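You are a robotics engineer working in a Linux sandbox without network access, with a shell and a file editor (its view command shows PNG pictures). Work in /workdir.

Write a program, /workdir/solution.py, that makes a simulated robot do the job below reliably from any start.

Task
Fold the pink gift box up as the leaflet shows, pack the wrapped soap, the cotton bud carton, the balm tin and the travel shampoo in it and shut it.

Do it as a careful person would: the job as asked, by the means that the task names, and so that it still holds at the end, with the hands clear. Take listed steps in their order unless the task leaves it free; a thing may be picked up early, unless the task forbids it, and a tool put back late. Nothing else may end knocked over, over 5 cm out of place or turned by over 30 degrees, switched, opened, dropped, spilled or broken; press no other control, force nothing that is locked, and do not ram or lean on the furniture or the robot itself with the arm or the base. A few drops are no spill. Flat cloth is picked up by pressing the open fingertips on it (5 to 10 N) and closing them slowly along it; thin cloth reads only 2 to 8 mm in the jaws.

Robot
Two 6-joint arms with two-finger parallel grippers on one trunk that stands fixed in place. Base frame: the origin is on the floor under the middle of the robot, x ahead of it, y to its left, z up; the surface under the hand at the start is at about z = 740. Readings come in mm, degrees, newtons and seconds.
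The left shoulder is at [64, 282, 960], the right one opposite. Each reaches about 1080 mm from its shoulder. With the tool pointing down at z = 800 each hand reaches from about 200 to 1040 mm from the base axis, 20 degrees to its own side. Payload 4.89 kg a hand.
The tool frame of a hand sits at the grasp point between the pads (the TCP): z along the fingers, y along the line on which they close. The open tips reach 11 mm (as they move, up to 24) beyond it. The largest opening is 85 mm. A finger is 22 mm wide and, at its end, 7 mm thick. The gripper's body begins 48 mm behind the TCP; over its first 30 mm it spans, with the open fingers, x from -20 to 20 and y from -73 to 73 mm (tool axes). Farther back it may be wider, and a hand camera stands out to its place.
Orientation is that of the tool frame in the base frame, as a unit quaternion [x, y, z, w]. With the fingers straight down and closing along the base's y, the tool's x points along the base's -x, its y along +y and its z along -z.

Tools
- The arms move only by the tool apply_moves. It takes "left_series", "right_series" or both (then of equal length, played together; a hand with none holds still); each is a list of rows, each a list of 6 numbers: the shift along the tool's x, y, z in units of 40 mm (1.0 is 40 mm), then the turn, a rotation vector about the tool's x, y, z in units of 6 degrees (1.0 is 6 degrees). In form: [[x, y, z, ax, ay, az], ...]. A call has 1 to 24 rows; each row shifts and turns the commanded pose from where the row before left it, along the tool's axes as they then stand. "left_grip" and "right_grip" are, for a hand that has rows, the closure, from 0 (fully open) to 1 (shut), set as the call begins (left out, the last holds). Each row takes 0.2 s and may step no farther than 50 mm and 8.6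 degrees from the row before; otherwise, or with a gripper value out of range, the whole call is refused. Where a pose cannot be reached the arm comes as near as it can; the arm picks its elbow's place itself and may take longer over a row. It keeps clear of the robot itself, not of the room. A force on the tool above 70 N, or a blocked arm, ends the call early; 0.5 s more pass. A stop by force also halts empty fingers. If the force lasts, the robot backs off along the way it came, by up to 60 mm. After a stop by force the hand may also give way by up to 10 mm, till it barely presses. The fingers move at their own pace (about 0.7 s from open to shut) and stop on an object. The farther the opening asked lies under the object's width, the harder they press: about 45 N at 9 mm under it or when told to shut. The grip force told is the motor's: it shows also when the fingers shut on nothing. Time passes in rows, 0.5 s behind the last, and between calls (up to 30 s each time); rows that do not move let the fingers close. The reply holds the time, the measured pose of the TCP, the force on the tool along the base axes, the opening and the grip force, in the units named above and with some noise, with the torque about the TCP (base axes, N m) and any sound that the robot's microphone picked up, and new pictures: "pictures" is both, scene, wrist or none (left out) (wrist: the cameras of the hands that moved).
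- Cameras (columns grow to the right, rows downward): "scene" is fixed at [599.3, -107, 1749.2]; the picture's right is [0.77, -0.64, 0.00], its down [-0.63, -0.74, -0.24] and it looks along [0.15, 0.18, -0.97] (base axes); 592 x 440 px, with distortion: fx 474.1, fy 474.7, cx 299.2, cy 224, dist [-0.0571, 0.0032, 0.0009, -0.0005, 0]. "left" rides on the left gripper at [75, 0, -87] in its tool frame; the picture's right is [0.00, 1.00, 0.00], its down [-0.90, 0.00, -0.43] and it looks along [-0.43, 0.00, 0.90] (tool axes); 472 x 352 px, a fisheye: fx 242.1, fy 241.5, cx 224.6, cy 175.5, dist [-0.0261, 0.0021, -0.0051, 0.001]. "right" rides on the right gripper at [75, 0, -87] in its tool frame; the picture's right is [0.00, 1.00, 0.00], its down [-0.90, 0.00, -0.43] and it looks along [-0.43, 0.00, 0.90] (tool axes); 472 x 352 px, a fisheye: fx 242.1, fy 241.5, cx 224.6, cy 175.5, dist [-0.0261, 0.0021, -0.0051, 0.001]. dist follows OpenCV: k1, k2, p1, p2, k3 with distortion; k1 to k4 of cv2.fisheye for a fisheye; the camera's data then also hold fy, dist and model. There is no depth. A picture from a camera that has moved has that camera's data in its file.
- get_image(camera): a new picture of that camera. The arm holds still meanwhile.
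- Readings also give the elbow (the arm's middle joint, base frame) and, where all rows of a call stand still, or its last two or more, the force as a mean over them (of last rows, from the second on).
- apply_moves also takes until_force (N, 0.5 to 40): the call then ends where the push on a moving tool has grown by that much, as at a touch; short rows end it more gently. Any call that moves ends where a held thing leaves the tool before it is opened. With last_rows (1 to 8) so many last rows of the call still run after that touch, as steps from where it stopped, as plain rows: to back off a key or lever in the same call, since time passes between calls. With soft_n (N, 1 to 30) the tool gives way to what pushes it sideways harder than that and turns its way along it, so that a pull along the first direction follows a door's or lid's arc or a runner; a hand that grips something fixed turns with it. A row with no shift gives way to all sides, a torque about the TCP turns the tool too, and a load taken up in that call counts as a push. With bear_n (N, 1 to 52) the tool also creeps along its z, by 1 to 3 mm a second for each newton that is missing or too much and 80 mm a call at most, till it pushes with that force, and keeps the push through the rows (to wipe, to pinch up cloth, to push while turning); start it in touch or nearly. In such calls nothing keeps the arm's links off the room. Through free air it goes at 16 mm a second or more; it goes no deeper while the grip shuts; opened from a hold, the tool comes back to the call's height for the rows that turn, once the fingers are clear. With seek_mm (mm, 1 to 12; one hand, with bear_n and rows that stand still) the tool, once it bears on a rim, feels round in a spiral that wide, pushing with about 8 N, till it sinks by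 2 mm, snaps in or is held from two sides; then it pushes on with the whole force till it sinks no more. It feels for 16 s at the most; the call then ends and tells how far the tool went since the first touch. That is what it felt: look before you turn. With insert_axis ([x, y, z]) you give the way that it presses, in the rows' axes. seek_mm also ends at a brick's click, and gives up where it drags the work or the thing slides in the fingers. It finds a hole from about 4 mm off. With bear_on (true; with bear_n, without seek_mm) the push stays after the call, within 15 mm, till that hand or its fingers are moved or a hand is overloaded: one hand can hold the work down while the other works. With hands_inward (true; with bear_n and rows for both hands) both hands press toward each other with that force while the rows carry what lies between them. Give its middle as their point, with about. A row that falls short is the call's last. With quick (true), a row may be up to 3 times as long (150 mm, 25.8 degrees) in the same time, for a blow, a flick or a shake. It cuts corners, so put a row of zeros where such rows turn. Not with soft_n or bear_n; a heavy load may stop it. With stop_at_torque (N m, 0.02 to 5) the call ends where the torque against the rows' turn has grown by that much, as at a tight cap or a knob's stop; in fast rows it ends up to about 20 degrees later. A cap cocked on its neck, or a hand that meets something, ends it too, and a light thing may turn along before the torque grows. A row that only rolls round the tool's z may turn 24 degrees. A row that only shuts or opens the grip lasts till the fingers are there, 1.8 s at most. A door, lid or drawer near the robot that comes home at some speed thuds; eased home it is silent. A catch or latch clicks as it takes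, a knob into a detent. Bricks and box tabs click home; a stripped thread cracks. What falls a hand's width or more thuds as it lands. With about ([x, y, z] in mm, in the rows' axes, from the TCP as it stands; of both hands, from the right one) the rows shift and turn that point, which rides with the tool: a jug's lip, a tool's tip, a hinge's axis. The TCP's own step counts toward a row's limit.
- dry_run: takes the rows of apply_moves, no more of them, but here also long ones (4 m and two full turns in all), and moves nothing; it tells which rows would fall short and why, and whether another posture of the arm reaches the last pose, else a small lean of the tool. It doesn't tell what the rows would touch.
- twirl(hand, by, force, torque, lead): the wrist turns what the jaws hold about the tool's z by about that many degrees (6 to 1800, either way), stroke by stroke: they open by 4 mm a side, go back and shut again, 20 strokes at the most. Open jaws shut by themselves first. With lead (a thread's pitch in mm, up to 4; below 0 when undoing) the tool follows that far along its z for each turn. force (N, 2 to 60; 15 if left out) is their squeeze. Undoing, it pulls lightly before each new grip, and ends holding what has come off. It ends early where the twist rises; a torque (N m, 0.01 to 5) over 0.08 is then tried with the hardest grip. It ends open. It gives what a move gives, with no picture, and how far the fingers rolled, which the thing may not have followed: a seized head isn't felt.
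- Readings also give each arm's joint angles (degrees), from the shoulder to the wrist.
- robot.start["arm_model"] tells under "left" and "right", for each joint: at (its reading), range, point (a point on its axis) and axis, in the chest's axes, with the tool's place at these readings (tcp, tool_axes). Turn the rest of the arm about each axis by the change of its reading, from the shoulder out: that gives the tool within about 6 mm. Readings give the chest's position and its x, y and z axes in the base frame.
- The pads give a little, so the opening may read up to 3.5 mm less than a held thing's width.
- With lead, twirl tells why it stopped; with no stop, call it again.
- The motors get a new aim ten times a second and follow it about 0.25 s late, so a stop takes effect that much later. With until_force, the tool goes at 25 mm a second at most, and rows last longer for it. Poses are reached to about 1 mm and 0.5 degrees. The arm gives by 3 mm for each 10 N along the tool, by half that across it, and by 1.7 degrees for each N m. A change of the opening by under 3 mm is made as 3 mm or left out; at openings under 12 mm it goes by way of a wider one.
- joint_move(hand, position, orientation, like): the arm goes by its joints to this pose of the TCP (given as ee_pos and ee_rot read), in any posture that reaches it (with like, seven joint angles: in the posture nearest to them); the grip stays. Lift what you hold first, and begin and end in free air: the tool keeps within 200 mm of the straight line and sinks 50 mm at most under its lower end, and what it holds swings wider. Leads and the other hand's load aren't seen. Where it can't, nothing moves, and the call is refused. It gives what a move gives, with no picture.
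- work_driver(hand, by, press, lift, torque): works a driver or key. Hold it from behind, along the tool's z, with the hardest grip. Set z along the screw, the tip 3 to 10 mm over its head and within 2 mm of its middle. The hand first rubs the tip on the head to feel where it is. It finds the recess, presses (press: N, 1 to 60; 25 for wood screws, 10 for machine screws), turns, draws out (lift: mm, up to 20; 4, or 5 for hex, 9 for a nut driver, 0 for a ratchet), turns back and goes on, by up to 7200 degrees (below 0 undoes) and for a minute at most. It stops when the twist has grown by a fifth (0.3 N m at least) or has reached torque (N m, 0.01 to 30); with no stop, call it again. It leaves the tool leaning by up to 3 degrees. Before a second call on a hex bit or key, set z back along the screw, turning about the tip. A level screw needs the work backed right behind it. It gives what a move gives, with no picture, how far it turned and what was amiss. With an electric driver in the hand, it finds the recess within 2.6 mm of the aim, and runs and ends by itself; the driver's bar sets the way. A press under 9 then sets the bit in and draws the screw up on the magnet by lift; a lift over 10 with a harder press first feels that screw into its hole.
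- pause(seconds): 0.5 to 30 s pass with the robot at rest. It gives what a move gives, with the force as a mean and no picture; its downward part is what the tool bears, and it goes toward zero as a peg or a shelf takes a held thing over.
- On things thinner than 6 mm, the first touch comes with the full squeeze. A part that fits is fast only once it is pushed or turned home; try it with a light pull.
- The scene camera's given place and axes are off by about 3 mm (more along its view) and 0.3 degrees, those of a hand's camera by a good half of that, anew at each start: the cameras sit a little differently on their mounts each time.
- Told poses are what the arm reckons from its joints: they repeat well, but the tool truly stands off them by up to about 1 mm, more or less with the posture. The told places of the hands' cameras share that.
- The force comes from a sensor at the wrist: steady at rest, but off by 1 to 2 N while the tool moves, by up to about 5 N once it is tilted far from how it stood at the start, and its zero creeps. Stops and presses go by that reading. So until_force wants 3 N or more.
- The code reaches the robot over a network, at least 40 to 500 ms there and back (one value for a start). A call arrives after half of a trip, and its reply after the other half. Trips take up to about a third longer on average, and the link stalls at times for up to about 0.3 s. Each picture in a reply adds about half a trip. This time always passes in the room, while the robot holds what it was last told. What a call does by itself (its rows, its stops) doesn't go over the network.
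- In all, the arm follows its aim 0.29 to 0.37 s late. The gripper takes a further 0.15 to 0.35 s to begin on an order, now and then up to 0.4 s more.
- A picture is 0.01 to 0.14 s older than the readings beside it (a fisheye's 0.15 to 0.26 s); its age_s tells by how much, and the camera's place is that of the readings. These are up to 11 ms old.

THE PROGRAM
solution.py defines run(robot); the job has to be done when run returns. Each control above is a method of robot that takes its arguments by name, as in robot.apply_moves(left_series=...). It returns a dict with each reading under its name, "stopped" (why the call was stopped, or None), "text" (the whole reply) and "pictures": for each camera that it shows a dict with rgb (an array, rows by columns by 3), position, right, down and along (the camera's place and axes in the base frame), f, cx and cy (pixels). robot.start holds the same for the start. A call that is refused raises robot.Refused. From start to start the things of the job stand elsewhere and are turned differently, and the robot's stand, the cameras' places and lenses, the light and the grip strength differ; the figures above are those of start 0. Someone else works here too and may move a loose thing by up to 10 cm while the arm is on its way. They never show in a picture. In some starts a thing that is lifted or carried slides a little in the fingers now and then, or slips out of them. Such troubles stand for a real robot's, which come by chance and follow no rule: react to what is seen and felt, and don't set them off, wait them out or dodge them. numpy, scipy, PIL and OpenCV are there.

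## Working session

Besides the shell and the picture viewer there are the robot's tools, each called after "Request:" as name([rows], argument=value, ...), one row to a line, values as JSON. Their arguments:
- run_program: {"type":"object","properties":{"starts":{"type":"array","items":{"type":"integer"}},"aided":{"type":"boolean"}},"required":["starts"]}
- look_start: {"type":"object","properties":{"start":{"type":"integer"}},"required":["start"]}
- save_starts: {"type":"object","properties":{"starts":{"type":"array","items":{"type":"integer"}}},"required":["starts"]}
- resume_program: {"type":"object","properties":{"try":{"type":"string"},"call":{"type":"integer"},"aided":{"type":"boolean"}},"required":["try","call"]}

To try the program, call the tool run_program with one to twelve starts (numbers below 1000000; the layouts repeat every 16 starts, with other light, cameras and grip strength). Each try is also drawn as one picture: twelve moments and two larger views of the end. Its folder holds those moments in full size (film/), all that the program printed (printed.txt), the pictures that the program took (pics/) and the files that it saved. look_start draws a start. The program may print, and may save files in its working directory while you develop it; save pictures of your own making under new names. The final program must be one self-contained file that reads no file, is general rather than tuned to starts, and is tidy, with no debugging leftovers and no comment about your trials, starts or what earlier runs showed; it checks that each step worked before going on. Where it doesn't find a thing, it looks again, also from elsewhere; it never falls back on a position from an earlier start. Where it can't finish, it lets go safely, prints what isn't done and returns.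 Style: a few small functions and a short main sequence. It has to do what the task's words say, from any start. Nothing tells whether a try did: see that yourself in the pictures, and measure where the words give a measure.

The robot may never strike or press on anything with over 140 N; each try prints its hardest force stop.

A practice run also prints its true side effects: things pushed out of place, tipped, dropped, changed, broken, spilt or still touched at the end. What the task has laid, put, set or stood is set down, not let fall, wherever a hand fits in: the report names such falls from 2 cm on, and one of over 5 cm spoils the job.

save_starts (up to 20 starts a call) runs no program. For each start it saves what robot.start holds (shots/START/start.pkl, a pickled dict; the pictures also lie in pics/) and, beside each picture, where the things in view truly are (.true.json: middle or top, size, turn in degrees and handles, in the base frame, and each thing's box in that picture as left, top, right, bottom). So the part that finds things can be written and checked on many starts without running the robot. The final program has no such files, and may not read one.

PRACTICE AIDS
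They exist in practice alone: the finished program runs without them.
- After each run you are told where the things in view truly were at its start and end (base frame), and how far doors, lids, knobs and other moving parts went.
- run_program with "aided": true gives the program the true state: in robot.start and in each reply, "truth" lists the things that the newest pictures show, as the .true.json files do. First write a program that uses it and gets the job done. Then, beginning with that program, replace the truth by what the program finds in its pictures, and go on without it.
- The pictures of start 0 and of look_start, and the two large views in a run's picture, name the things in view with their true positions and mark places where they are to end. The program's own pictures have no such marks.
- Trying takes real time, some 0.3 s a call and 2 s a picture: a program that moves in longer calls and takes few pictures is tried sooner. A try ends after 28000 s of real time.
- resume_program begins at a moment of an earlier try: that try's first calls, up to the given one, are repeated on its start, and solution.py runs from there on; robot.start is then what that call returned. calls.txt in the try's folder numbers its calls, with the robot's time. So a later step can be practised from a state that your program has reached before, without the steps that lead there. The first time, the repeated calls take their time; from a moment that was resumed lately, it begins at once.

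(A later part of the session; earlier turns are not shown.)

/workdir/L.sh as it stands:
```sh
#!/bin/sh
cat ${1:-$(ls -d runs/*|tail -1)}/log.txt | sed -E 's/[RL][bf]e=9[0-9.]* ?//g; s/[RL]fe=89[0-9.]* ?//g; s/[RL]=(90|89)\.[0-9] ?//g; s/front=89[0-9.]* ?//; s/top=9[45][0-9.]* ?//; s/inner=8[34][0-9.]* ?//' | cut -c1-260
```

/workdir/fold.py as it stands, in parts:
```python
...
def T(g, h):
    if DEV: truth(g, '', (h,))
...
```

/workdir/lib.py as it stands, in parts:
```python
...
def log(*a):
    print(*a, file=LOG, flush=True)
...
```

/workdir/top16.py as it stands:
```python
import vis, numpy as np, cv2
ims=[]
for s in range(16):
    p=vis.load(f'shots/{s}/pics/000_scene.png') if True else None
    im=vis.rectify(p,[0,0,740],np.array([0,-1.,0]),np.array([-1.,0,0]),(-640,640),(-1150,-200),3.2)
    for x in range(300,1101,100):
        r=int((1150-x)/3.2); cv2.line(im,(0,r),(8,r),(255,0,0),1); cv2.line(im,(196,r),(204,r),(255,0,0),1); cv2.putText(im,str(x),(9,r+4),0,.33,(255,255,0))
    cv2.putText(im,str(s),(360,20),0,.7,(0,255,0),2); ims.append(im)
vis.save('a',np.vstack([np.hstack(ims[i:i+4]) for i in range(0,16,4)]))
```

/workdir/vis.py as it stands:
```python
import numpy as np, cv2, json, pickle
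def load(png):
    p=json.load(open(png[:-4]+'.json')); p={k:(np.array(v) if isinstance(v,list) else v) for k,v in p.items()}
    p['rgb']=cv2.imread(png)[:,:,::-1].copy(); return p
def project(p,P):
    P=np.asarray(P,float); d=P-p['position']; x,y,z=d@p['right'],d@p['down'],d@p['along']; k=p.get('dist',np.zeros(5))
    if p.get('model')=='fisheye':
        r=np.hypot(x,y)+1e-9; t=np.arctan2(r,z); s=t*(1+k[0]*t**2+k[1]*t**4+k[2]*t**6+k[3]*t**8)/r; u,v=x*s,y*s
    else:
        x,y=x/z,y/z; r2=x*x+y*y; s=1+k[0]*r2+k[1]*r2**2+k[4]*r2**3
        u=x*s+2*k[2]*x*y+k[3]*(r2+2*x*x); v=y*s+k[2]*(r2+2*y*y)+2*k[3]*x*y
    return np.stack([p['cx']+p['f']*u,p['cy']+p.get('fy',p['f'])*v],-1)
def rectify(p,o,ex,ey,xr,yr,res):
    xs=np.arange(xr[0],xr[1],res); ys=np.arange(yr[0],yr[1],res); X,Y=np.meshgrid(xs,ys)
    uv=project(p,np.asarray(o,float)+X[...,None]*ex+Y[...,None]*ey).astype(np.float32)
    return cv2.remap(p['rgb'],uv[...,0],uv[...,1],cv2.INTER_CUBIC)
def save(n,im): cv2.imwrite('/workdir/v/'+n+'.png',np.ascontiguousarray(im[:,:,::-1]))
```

View /workdir/v/all0.png

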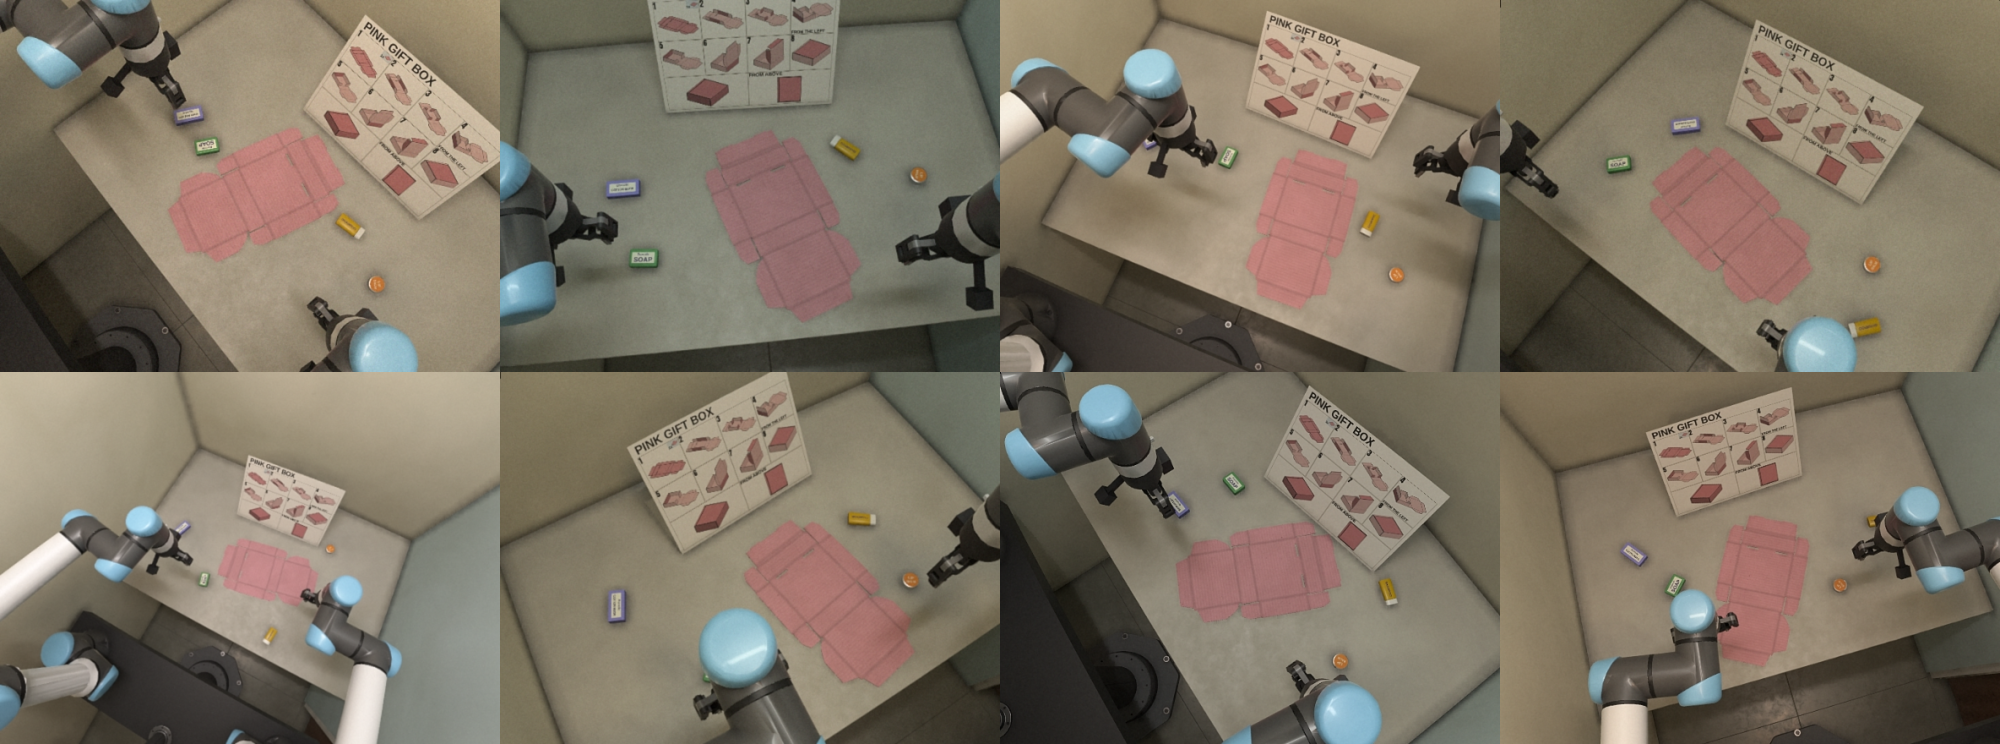

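View /workdir/v/all1.png

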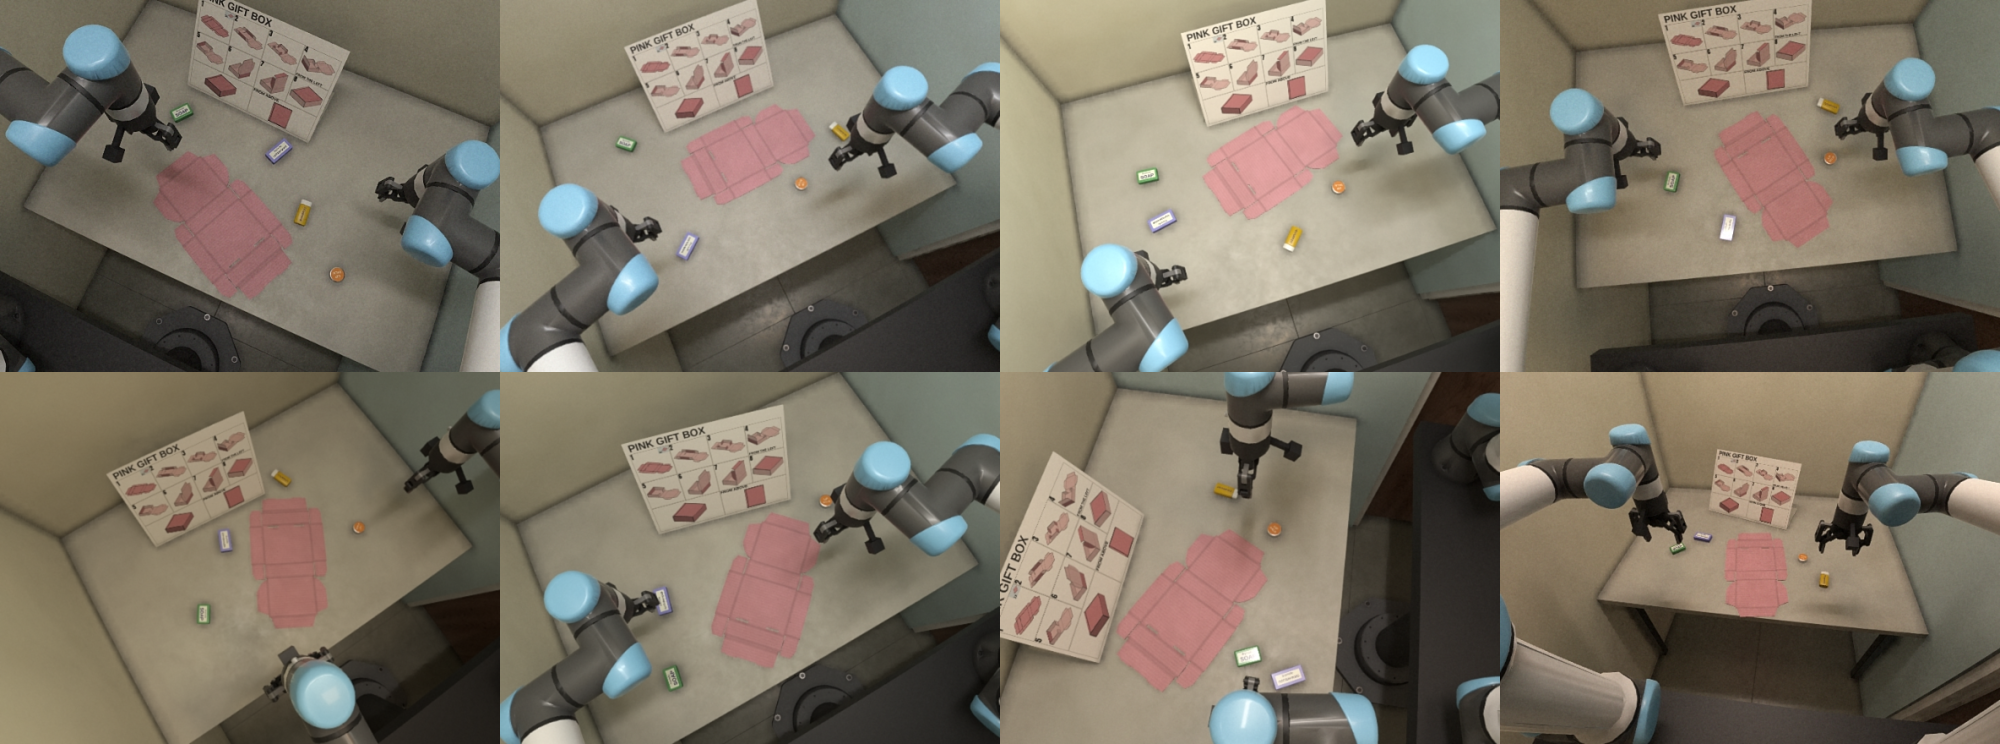

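```bash
cd /workdir
ls runs; ls runs/019_start1/pics | head -20; ls runs/019_start1/pics | wc -l; tail -20 runs/019_start1/calls.txt | cut -c1-150; grep -n "follower\|pad\|finger" sim.py | head -30; python3 top16.py
```

```text
002_start0
003_start0
004_start15
005_start15
006_start15
007_start15
008_start15
009_start15
010_start1
011_start1
012_start1
013_start1
014_start1
015_start1
016_start1
017_start1
018_start1
019_start1
189_right.json
189_right.png
191_right.json
191_right.png
193_right.json
193_right.png
201_left.json
201_left.png
207_left.json
207_left.png
209_left.json
209_left.png
211_left.json
211_left.png
220_left.json
220_left.png
222_left.json
222_left.png
224_left.json
224_left.png
84
251 456.0 s get_image
252 457.2 s apply_moves
253 457.2 s get_image
254 458.2 s apply_moves
255 458.3 s get_image
256 460.4 s apply_moves
257 460.4 s get_image
258 461.4 s apply_moves
259 461.5 s get_image
260 462.4 s apply_moves
261 462.5 s get_image
262 471.1 s pause
263 472.9 s apply_moves
264 472.9 s get_image
265 474.5 s apply_moves
266 480.0 s pause
267 480.1 s get_image
268 480.2 s get_image
269 480.3 s get_image
270 480.4 s get_image
48:            o += f'<geom name="{h}{f}_pad" type="box" size="{S((11,4,18.75))}" pos="{S((0,s*-3.5,25.8))}" {G.replace(".35 .35 .38",".6 .6 .6")} friction=".65" priority="1"/></body></body>'
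```

View /workdir/v/a.png

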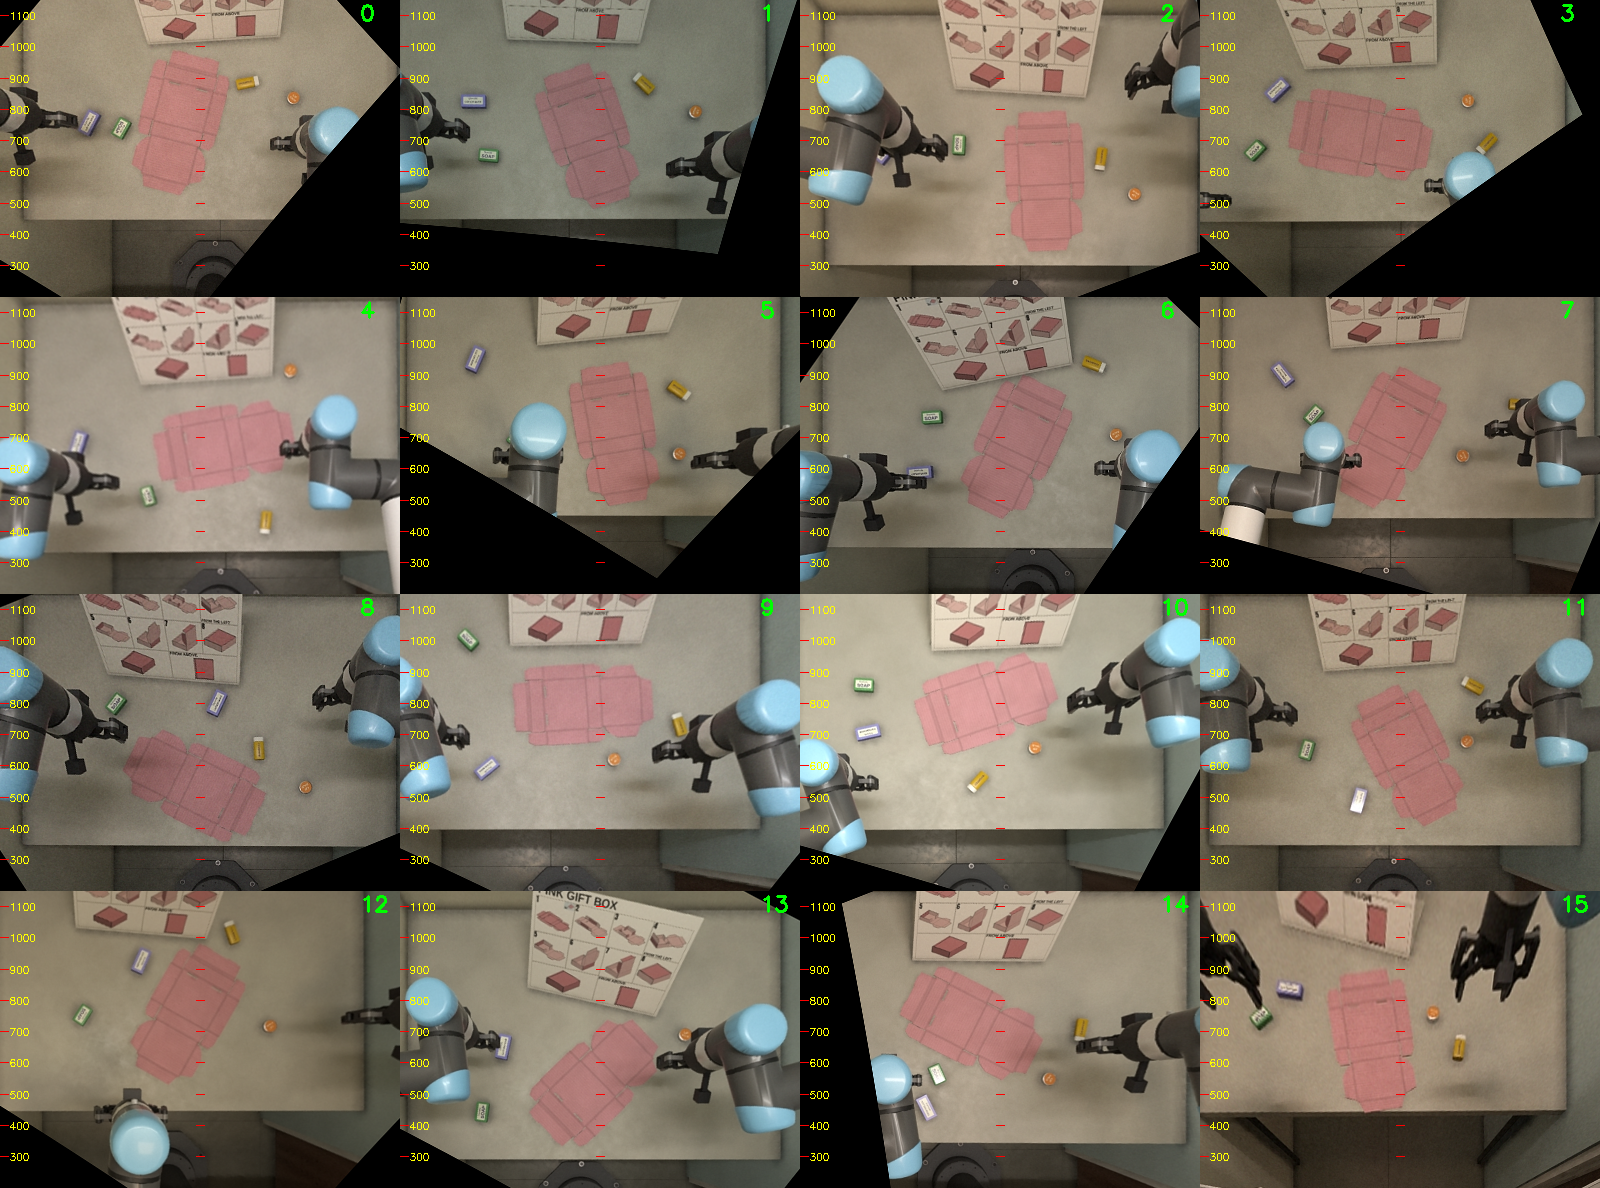

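```bash
cd /workdir; sed -n 1,75p sim.py | cut -c1-260
```

```text
"""rough replica of box + grippers, my own estimates"""
import numpy as np, mujoco, cv2, pickle, copy
from scipy.spatial import ConvexHull
from scipy.spatial.transform import Rotation as Rot
START = pickle.load(open('/workdir/shots/0/start.pkl', 'rb'))
T = 1.45
def rect(x0, x1, y0, y1): return [(x0, y0), (x1, y0), (x1, y1), (x0, y1)]
def mir(P): return [(-x, y) for x, y in P]
BE = [(84, 66), (124.5, 66), (124.5, 98), (113.5, 118.5), (84, 118.5)]
FE = [(84, -66), (124.5, -66), (124.5, -103), (113.5, -123.5), (84, -123.5)]
WG = [(77, 120), (88, 124), (100, 137), (113.3, 161), (113.3, 221), (77, 235)]
PANELS = {  # parent, pivot, axis, outline, crease length
 'base': (None, (0, 0), None, rect(-81, 81, -69, 69), 0),
 'R': ('base', (81.5, 0), (0, -1, 0), rect(81.5, 126.5, -66, 66), 131), 'L': ('base', (-81.5, 0), (0, 1, 0), rect(-126.5, -81.5, -66, 66), 131),
 'Rbe': ('R', (104, 66), (1, 0, 0), BE, 41), 'Lbe': ('L', (-104, 66), (1, 0, 0), mir(BE), 41),
 'Rfe': ('R', (104, -66), (-1, 0, 0), FE, 41), 'Lfe': ('L', (-104, -66), (-1, 0, 0), mir(FE), 41),
 'front': ('base', (0, -69.2), (-1, 0, 0), rect(-81.5, 81.5, -114.2, -69.2), 163), 'top': ('front', (0, -114.2), (-1, 0, 0), rect(-78, 78, -121.1, -114.2), 156),
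 'inner': ('top', (0, -121.1), (-1, 0, 0), rect(-78, 78, -163.8, -121.1), 156),
 'back': ('base', (0, 69.1), (1, 0, 0), rect(-81.5, 81.5, 69.1, 114.1), 163), 'lid': ('back', (0, 114.1), (1, 0, 0), rect(-77, 77, 114.1, 242.1), 154),
 'Rw': ('lid', (77, 178), (0, -1, 0), WG, 115), 'Lw': ('lid', (-77, 178), (0, 1, 0), mir(WG), 115),
 'flap': ('lid', (0, 242.1), (1, 0, 0), [(71.5, 242.1), (60, 279), (-60, 279), (-71.5, 242.1)], 143)}
ITEMS = {'soap': ((62, 40, 19), .045, '.2 .7 .3'), 'carton': ((76, 38, 18), .012, '.5 .4 .9'), 'tin': ((41, 41, 18), .02, '1 .5 .1'), 'shampoo': ((70, 34, 19), .035, '.9 .8 .1')}
S = lambda v: ' '.join('%.6f' % (x / 1000) for x in np.ravel(v))
def build(x, y, yaw, x0, items, mu):
    meshes = []
    def mesh(V):
        meshes.append(f'<mesh name="m{len(meshes)}" vertex="{S(V)}"/>'); return f'type="mesh" mesh="m{len(meshes)-1}"'
    def panel(n):
        par, piv, ax, P, L = PANELS[n]
        V = [(a, b, z) for a, b in P for z in (-T, T)]
        j = '<freejoint name="base"/>' if par is None else f'<joint name="{n}" pos="{S((*piv,0))}" axis="{ax[0]} {ax[1]} {ax[2]}" armature="2e-5" damping="{L/131*.004}" frictionloss="{L/131*.014}" range="-90 178" solreffriction=".004 1" solimpfriction=".99 .99
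        pos = f'pos="{S((x,y,740+T))}" euler="0 0 {yaw}"' if par is None else ''
        col = {'base': '.9 .55 .6', 'inner': '.8 .4 .7', 'flap': '.9 .7 .4'}.get(n, '.7 .6 .95' if n.endswith('e') else '.6 .85 .7' if n.endswith('w') else '1 .6 .65')
        return f'<body name="{n}" {pos}>{j}<geom name="{n}" {mesh(V)} density="150" friction="{mu}" rgba="{col} 1"/>' + ''.join(panel(c) for c in PANELS if PANELS[c][0] == n) + '</body>'
    def prism(P, w, s): return mesh([(a, s * b, c) for b, c in P for a in (-w, w)])
    def gripper(h):
        G = f'contype="{2 if h=="left" else 4}" conaffinity="{5 if h=="left" else 3}" mass=".02" rgba=".35 .35 .38 1"'
        o = f'<body name="{h}" pos="0 {.3 if h=="left" else -.3} 1.2" gravcomp="1"><freejoint name="{h}"/><inertial pos="0 0 0" mass="3" diaginertia=".03 .03 .03"/>'
        cyl = lambda r, a, b: mesh([(r * np.cos(t), r * np.sin(t), z) for t in np.arange(12) * np.pi / 6 for z in (a, b)])
        o += f'<geom name="{h}_body" {cyl(40,-200,-100)} {G}/><geom name="{h}_palm" {mesh([(a*p,b*q,z) for a in (-1,1) for b in (-1,1) for p,q,z in ((30,36,-100),(18,42,-84),(16,20,-63),(18,38,-72))])} {G}/>'
        o += f'<geom name="{h}_cam" type="box" size="{S((17,21,15))}" pos="{S((81,0,-100))}" euler="0 -25.5 0" {G}/><geom name="{h}_plug" type="box" size="{S((17,18,17))}" pos="{S((-49,0,-95))}" {G}/>'
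        for s, f in ((1, 'p'), (-1, 'n')):
            J = f'axis="{s} 0 0" armature=".02" damping=".3"'
            o += f'<body pos="{S((0,s*30.6,-83.6))}" gravcomp="1"><joint name="{h}{f}o" {J}/><geom name="{h}{f}_driver" {prism([(0,-6),(0,6),(33,3),(33,-10)],6,s)} {G}/><geom name="{h}{f}_coupler" {prism([(26,-8),(36,-8),(43,45),(39,49),(33,47)],13.5,s)} {G}/>
            o += f'<body pos="{S((0,s*13.2,-77.6))}" gravcomp="1"><joint name="{h}{f}s" {J}/><geom name="{h}{f}_link" {prism([(-4,4),(4,-4),(42,41),(40,48),(33,48)],19.5,s)} {G}/>'
            o += f'<body pos="{S((0,s*37,44))}" gravcomp="1"><joint name="{h}{f}f" {J}/>'
            o += f'<geom name="{h}{f}_foll" {prism([(-4,-5),(21,-11),(22,-3),(6,8),(-4,7)],13.5,s)} {G}/><geom name="{h}{f}_back" {prism([(0,6),(6,6),(5,35),(1,39),(0,39)],8,s)} {G}/>'
            o += f'<geom name="{h}{f}_pad" type="box" size="{S((11,4,18.75))}" pos="{S((0,s*-3.5,25.8))}" {G.replace(".35 .35 .38",".6 .6 .6")} friction=".65" priority="1"/></body></body>'
        return o + '</body>'
    world = panel('base') + gripper('left') + gripper('right')
    for n, (px, py, a) in items.items():
        sz, m, c = ITEMS[n]
        g = mesh([(20.5 * np.cos(t), 20.5 * np.sin(t), z) for t in np.arange(16) * np.pi / 8 for z in (-9, 9)]) if n == 'tin' else f'type="box" size="{S(np.array(sz)/2)}"'
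        world += f'<body name="{n}" pos="{S((px,py,740+sz[2]/2))}" euler="0 0 {a}"><freejoint name="{n}"/><geom name="{n}" {g} mass="{m}" friction=".5" rgba="{c} 1"/></body>'
    eq = ''.join(f'<joint joint1="{h}{a}" joint2="{h}ps" polycoef="0 {k} 0 0 0" solref=".004 1" solimp=".98 .995 .001"/>' for h in ('left', 'right') for a, k in (('po', 1), ('pf', -1), ('no', 1), ('ns', 1), ('nf', -1)))
    act = ''.join(f'<position joint="{h}ps" kp="60" kv="1" forcerange="-5 5"/>' for h in ('left', 'right'))
    return f'''<mujoco><option timestep=".002" cone="elliptic" impratio="10" integrator="implicitfast" noslip_iterations="5"/>
<default><geom solref=".004 1" solimp=".98 .999 .0005" friction="{mu}"/></default><asset>{''.join(meshes)}</asset>
<worldbody><geom name="table" type="box" size=".4 .6 .02" pos="{S((x0+400,0,720))}" rgba=".8 .78 .7 1"/>{world}</worldbody>
<equality>{eq}<connect name="latch" body1="inner" body2="base" anchor="0 -.163 0" active="false" solref=".01 1"/></equality><actuator>{act}</actuator></mujoco>'''

class Arm:
    def __init__(s, h):
        m = START['arm_model'][h]; s.at = np.array(m['at']); s.q = s.at.copy(); s.rng = np.array(m['range'])
        s.P = np.array(m['point']) + [0, 0, 960]; s.ax = np.array(m['axis']); s.tcp = np.array(m['tcp']) + [0, 0, 960]; s.R = np.array(m['tool_axes']).T
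    def fk(s, q):
        R = np.eye(3); t = np.zeros(3); P = []; A = []; F = []
        for i in range(7):
            p = R @ s.P[i] + t; a = R @ s.ax[i]; P.append(p); A.append(a)
            if i != 2:
                Q = cv2.Rodrigues(a * np.radians(q[i] - s.at[i]))[0]; R = Q @ R; t = Q @ (t - p) + p
        return R @ s.tcp + t, R @ s.R, np.array(P), np.array(A)
    def ik(s, p, R):
        for _ in range(30):
            t, Q, P, A = s.fk(s.q); e = np.r_[p - t, 200 * cv2.Rodrigues(R @ Q.T)[0].ravel()]
```

```bash
cd /workdir; grep -n "T\[" runs/019_start1/log.txt | sed -E 's/[RL][bf]e=[0-9.]* ?//g; s/[RL]=(90|89)\.[0-9] ?//g; s/front=89[0-9.]* ?//; s/top=9[45][0-9.]* ?//; s/inner=8[34][0-9.]* ?//' | sed -n 20,34p; sed -n 215,236p runs/019_start1/calls.txt | tr '\n' ';'; python3 -c "
import cv2,numpy as np,glob
fs=[f'shots/{i}/pics/000_{c}.png' for i,c in ((0,'left'),(4,'right'),(8,'right'),(11,'left'))]+sorted(glob.glob('runs/019_start1/pics/22[5-9]*.png'))[:2]+sorted(glob.glob('runs/019_start1/pics/2[67]*.png'))[-2:]
print(fs)
ims=[cv2.resize(cv2.imread(f),(472,352)) for f in fs]
cv2.imwrite('v/a.png',np.vstack([np.hstack(ims[:4]),np.hstack(ims[4:8])]))
"
```

```text
51:   T[94]  ([669.0, 3.0, 741.0], 91.0, 0) Rw=93.6 lid=0.6 back=45.3 
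52:   T[98] box ([669.0, 4.0, 741.0], 91.0, 0) Rw=93.6 Lw=92.9 lid=0.6 back=45.2 flap=45.3 
54:   T[103]  ([669.0, 4.0, 743.0], 91.0, 2) Rw=93.6 lid=0.5 back=45.1 flap=45.3 
56:   T[105]  ([669.0, 4.0, 744.0], 91.0, 2) Rw=93.6 Lw=92.9 lid=5.0 back=85.0 flap=45.3 
58:   T[107]  ([669.0, 4.0, 742.0], 91.0, 0) Rw=93.6 Lw=92.9 lid=51.4 back=90.7 flap=45.3 
60:   T[109]  ([670.0, 4.0, 742.0], 91.0, 1) Rw=93.6 lid=52.7 back=90.7 flap=44.8 
62:   T[111]  ([670.0, 4.0, 742.0], 91.0, 1) Rw=93.6 lid=55.7 back=90.8 flap=42.2 
63:   T[113]  ([677.0, 3.0, 741.0], 91.0, 0) Rw=93.6 lid=54.5 back=90.7 flap=41.8 
64:   T[115]  ([680.0, 3.0, 741.0], 91.0, 0) Rw=93.6 Lw=92.9 lid=53.9 back=90.7 flap=41.8 
66:   T[117]  ([668.0, 2.0, 742.0], 91.0, 0) Rw=93.6 lid=66.7 back=90.7 flap=74.5 
68:   T[119]  ([667.0, 3.0, 742.0], 91.0, 0) Rw=93.6 lid=71.2 back=90.0 flap=103.6 
70:   T[121]  ([668.0, 3.0, 742.0], 91.0, 0) Rw=93.6 lid=75.0 back=90.7 flap=101.7 
72:   T[123]  ([669.0, 3.0, 741.0], 91.0, 0) Rw=93.6 Lw=92.9 lid=78.8 back=90.2 flap=96.7 
73:   T[125]  ([673.0, 3.0, 741.0], 91.0, 0) Rw=93.6 Lw=92.9 lid=83.8 back=86.4 flap=91.6 
75:   T[127]  ([673.0, 3.0, 741.0], 91.0, 0) Rw=93.2 Lw=92.7 lid=89.5 back=86.9 flap=89.1 
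215 397.3 s apply_moves;216 399.2 s apply_moves;217 400.6 s apply_moves;218 402.3 s apply_moves;219 404.9 s apply_moves;220 407.6 s apply_moves;221 407.7 s get_image;222 410.4 s apply_moves;223 410.5 s get_image;224 419.1 s pause;225 423.6 s apply_moves;226 423.6 s get_image;227 425.6 s apply_moves;228 425.7 s get_image;229 425.8 s get_image;230 425.9 s get_image;231 430.4 s apply_moves;232 432.1 s apply_moves;233 433.8 s apply_moves;234 435.6 s apply_moves;235 435.6 s get_image;236 439.4 s apply_moves;['shots/0/pics/000_left.png', 'shots/4/pics/000_right.png', 'shots/8/pics/000_right.png', 'shots/11/pics/000_left.png', 'runs/019_start1/pics/226_left.png', 'runs/019_start1/pics/274_right.png', 'runs/019_start1/pics/279_left.png']Traceback (most recent call last):
  File "<string>", line 6, in <module>
    cv2.imwrite('v/a.png',np.vstack([np.hstack(ims[:4]),np.hstack(ims[4:8])]))
                          ~~~~~~~~~^^^^^^^^^^^^^^^^^^^^^^^^^^^^^^^^^^^^^^^^^^
    return _nx.concatenate(arrs, 0, dtype=dtype, casting=casting)
           ~~~~~~~~~~~~~~~^^^^^^^^^^^^^^^^^^^^^^^^^^^^^^^^^^^^^^^
ValueError: all the input array dimensions except for the concatenation axis must match exactly, but along dimension 1, the array at index 0 has size 1888 and the array at index 1 has size 1416
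```

View /workdir/v/a.png

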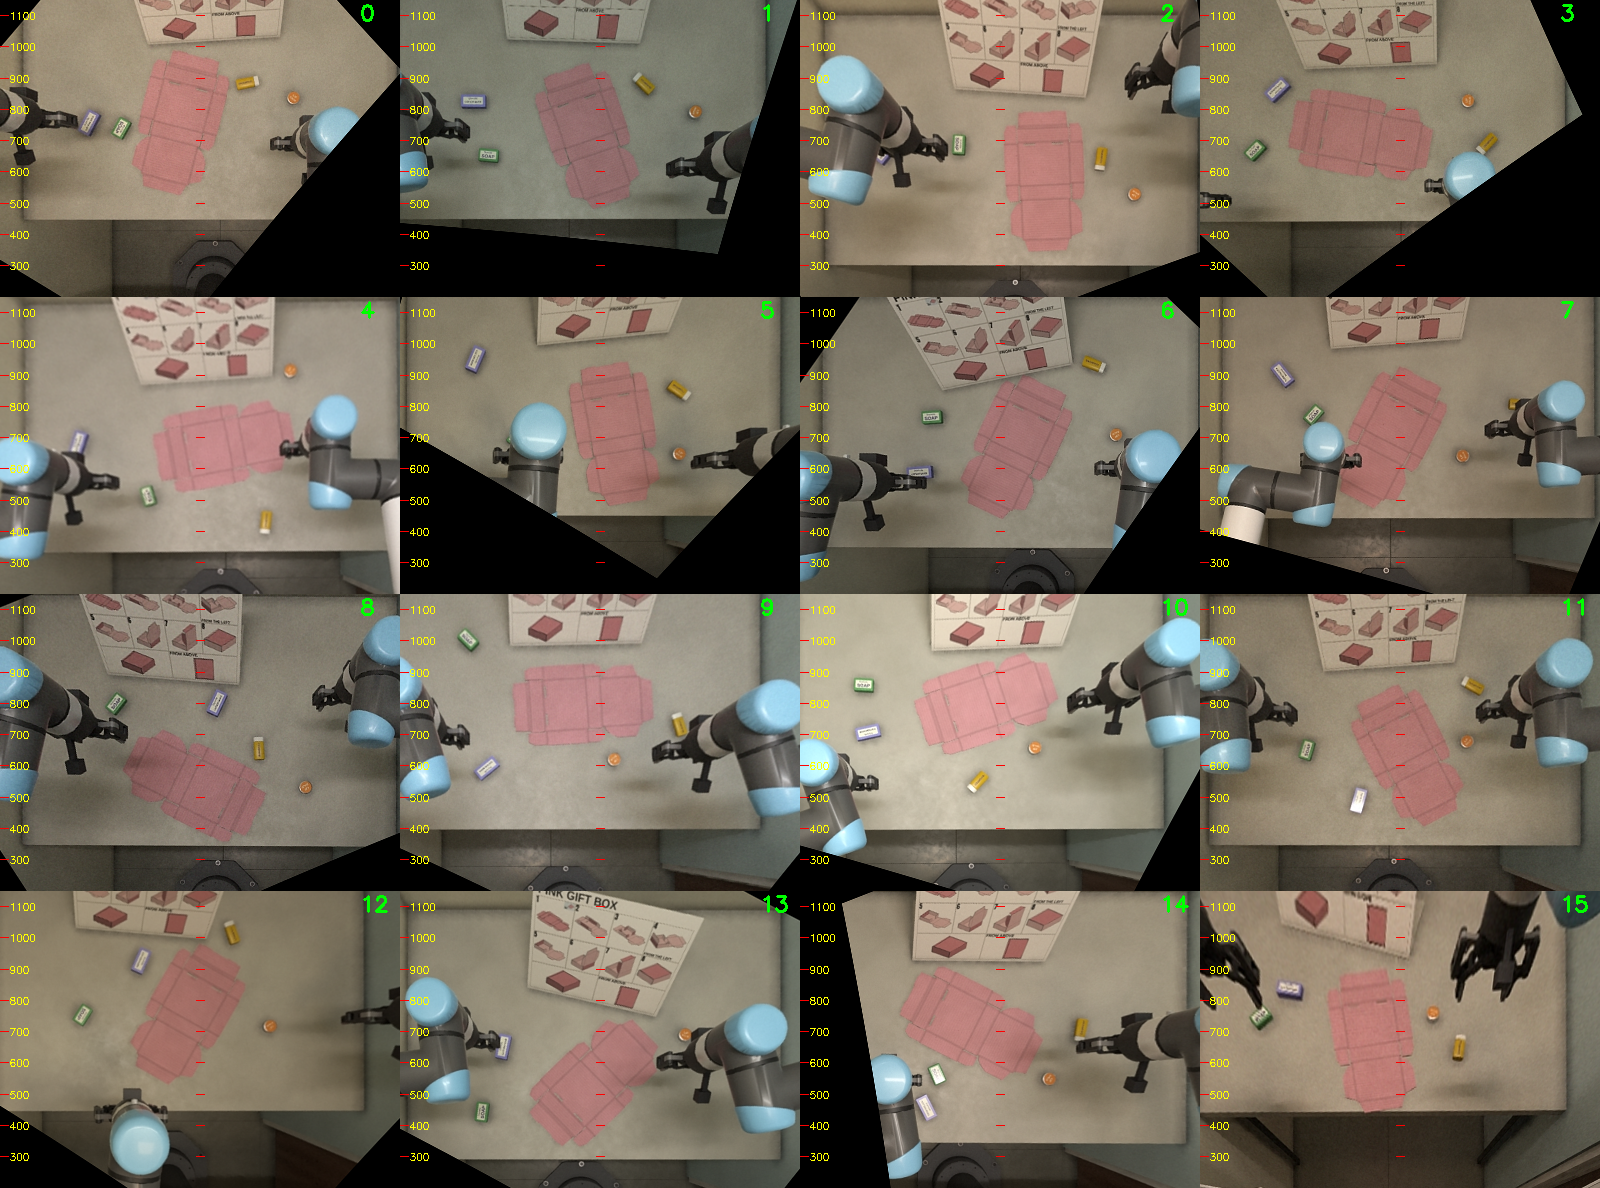

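```bash
cd /workdir; cat > c1.py <<'E'
import vis, numpy as np, cv2, json
np.set_printoptions(precision=2, suppress=True, linewidth=220)
def hue(c):
    L=np.log(c+4.); return np.array([L[...,0]-L[...,1], (L[...,0]+L[...,1])/2-L[...,2], L.mean(-1)]).T
for s in range(16):
  for cam in ('scene','left','right'):
    f=f'shots/{s}/pics/000_{cam}.png'; p=vis.load(f); T={t['name']:t for t in json.load(open(f[:-4]+'.true.json'))['things']}
    im=vis.rectify(p,[0,0,740],np.array([1.,0,0]),np.array([0,1.,0]),(450,950),(-480,480),8).reshape(-1,3).astype(float)
    im=im[im.sum(1)>30]; ref=np.median(hue(im),0)
    out=f'{s:2} {cam[0]} ref{ref}'
    for n,z,pts in (('pink gift box',743,[(0,0),(30,20),(-30,-20)]),('wrapped soap',759,[(27,0),(-27,0),(0,17),(0,-17)]),('cotton bud carton',758,[(34,0),(-34,0),(0,16),(0,-16)]),('balm tin',758,[(0,12),(0,-12),(12,0),(-12,0)]),('travel shampoo',759,[(11,0),(-11,0),(10,-8),(-10,8)])):
        if n not in T: continue
        t=T[n]; c,si=np.cos(np.radians(t['yaw'])),np.sin(np.radians(t['yaw']))
        uv=vis.project(p,[[t['centre'][0]+c*a-si*b,t['centre'][1]+si*a+c*b,z] for a,b in pts]).round().astype(int)
        h,w=p['rgb'].shape[:2]
        if (uv<0).any() or (uv>=[w,h]).any(): continue
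        out+=f" {n.split()[-1][:3]}{np.median(hue(p['rgb'][uv[:,1],uv[:,0]].astype(float)),0)-ref}"
    if cam!='scene' and s%2 or s%4==0: print(out)
E
python3 c1.py | sed 's/  */ /g; s/0\././g'; python3 -c "
import cv2,numpy as np,glob
fs=[f'shots/{i}/pics/000_{c}.png' for i,c in ((0,'left'),(4,'right'),(8,'right'),(11,'left'))]+['runs/019_start1/pics/226_left.png', 'runs/019_start1/pics/279_left.png']
ims=[cv2.resize(cv2.imread(f),(472,352)) for f in fs]
cv2.imwrite('v/w1.png',np.vstack([np.hstack(ims[:3]),np.hstack(ims[3:6])]))
"
```

```text
 0 s ref[.09 .21 4.99] box[.29 .03 .02] soa[-.31 .1 -.31] car[-.01 -.38 -.16] tin[ .39 .73 -.29] sha[ .16 1.08 -.29]
 0 l ref[.13 .24 5.18] box[.27 .03 .02] soa[-.27 .1 -.22] car[-.01 -.32 -.09] sha[ .11 .81 -.28]
 0 r ref[.07 .18 5.27] box[.27 .03 .04] soa[-.19 .09 -.2 ] tin[ .4 .89 -.34] sha[ .11 .67 -.2 ]
 1 l ref[.05 .15 5.16] box[.28 .02 .01] soa[-.23 .06 -.21] car[-.02 -.29 .02] sha[ .1 .65 -.21]
 1 r ref[.06 .18 5.05] box[ .02 .03 -1.02] soa[-.3 .1 -.34] car[-.01 -.32 -.06] tin[ .37 .75 -.2 ] sha[ .15 1.14 -.31]
 3 l ref[.1 .24 5.06] box[ .04 .05 -1.05] soa[-.33 .12 -.35] car[-.02 -.33 -. ] tin[ .17 .27 -.12]
 3 r ref[.07 .19 5.08] box[.28 .04 .04] soa[-.15 .03 .02] car[-.01 -.25 .07] tin[ .3 .55 -.12] sha[ .13 1.14 -.43]
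 4 s ref[.07 .13 5.06] box[.29 .04 .02] soa[-.08 .04 -.15] car[-.02 -.08 .03] tin[ .26 .43 -.16] sha[ .12 .54 -.21]
 4 l ref[. .08 5.42] box[ .19 -.01 .01] soa[-.23 .05 -.23] car[ .02 .01 -.86] tin[-. .04 -1.86] sha[ .07 .54 -.21]
 4 r ref[.07 .14 5.19] box[.26 .03 .04] soa[-.19 .07 -.24] tin[ .33 .68 -.26] sha[ .16 1.16 -.38]
 5 l ref[.04 .14 5.06] box[.28 .04 .04] soa[-.22 .05 -.25] car[-.02 -.2 .1 ] tin[ .29 .47 -.26] sha[ .08 .53 -.16]
 5 r ref[.08 .19 4.95] box[.27 .01 .07] soa[-.17 .03 -.19] car[-.02 -.2 . ] tin[ .35 .64 -.24] sha[ .14 1.04 -.3 ]
 7 l ref[.09 .18 5.1 ] box[.28 .03 .01] soa[-.18 .05 -.14] car[-.01 -.24 -.01] tin[ .36 .61 -.28] sha[ .1 .71 -.26]
 7 r ref[.08 .17 5.02] box[.28 .03 .03] soa[-.15 .01 -.1 ] car[-.01 -.2 -.01] tin[ .34 .49 -.13] sha[ .13 .97 -.28]
 8 s ref[.05 .14 4.8 ] box[.3 .02 .05] soa[-.31 .07 -.22] car[-.02 -.39 .05] tin[ .38 .67 -.14] sha[ .16 1.21 -.32]
 8 l ref[.07 .16 4.96] box[.28 .01 .05] soa[-.29 .09 -.26] car[-.01 -.28 .07] tin[ .29 .46 -.1 ] sha[ .11 .54 -.13]
 8 r ref[.08 .16 5.09] box[.28 .03 .03] car[-.01 -.39 .01] sha[ .14 .74 -.13]
 9 l ref[.07 .13 5.2 ] box[.27 .03 . ] soa[-.28 .08 -.33] car[-.02 -.38 .04] tin[ .35 .72 -.26]
 9 r ref[.08 .15 5.17] box[ .05 .02 -1.45] soa[ .04 .05 -1.89] car[-.02 -.33 -.01] tin[ .37 .73 -.2 ] sha[ .15 .64 -.81]
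11 l ref[.05 .17 5.01] box[.29 .02 .03] soa[-.33 .08 -.36] car[-.01 -.42 .03] sha[ .1 .69 -.22]
11 r ref[.08 .21 4.83] box[.29 .03 .06] soa[-.11 .03 .02] car[-.01 -.19 .11] tin[ .42 .76 -.25] sha[ .16 1.1 -.33]
12 s ref[.08 .24 4.84] box[ .31 .03 -. ] soa[-.28 .09 -.22] car[-.01 -.31 -.02] tin[ .38 .68 -.29] sha[ .12 .67 -.27]
12 l ref[.07 .22 5.03] box[ .05 .09 -1.33] soa[-.2 .07 -.08] car[-.01 -.23 .03] tin[ .28 .48 -.11] sha[ .03 .11 -2.04]
12 r ref[.09 .24 5.04] box[.29 .02 . ] car[ .01 -.3 -. ] tin[ .37 .69 -.2 ] sha[ .06 .73 -1.08]
13 l ref[.07 .16 4.86] box[.28 .02 .04] soa[-.41 .11 -.51] car[-.02 -.32 -.01]
13 r ref[.06 .15 4.83] box[.29 .02 .07] soa[-.2 .07 -.17] car[-.02 -.31 -.01] tin[ .41 .77 -.26] sha[ .13 .9 -.25]
15 l ref[.07 .16 5.35] box[ .03 .01 -1.14] soa[-.3 .09 -.23] car[-.01 -.34 -.01] tin[ .22 .54 -.23] sha[ .12 .74 -.26]
15 r ref[.08 .17 5.01] box[.28 .01 .04] soa[-.15 .04 -.04] car[-.01 -.24 .06] tin[ .41 .82 -.25] sha[ .16 1.39 -.44]
```

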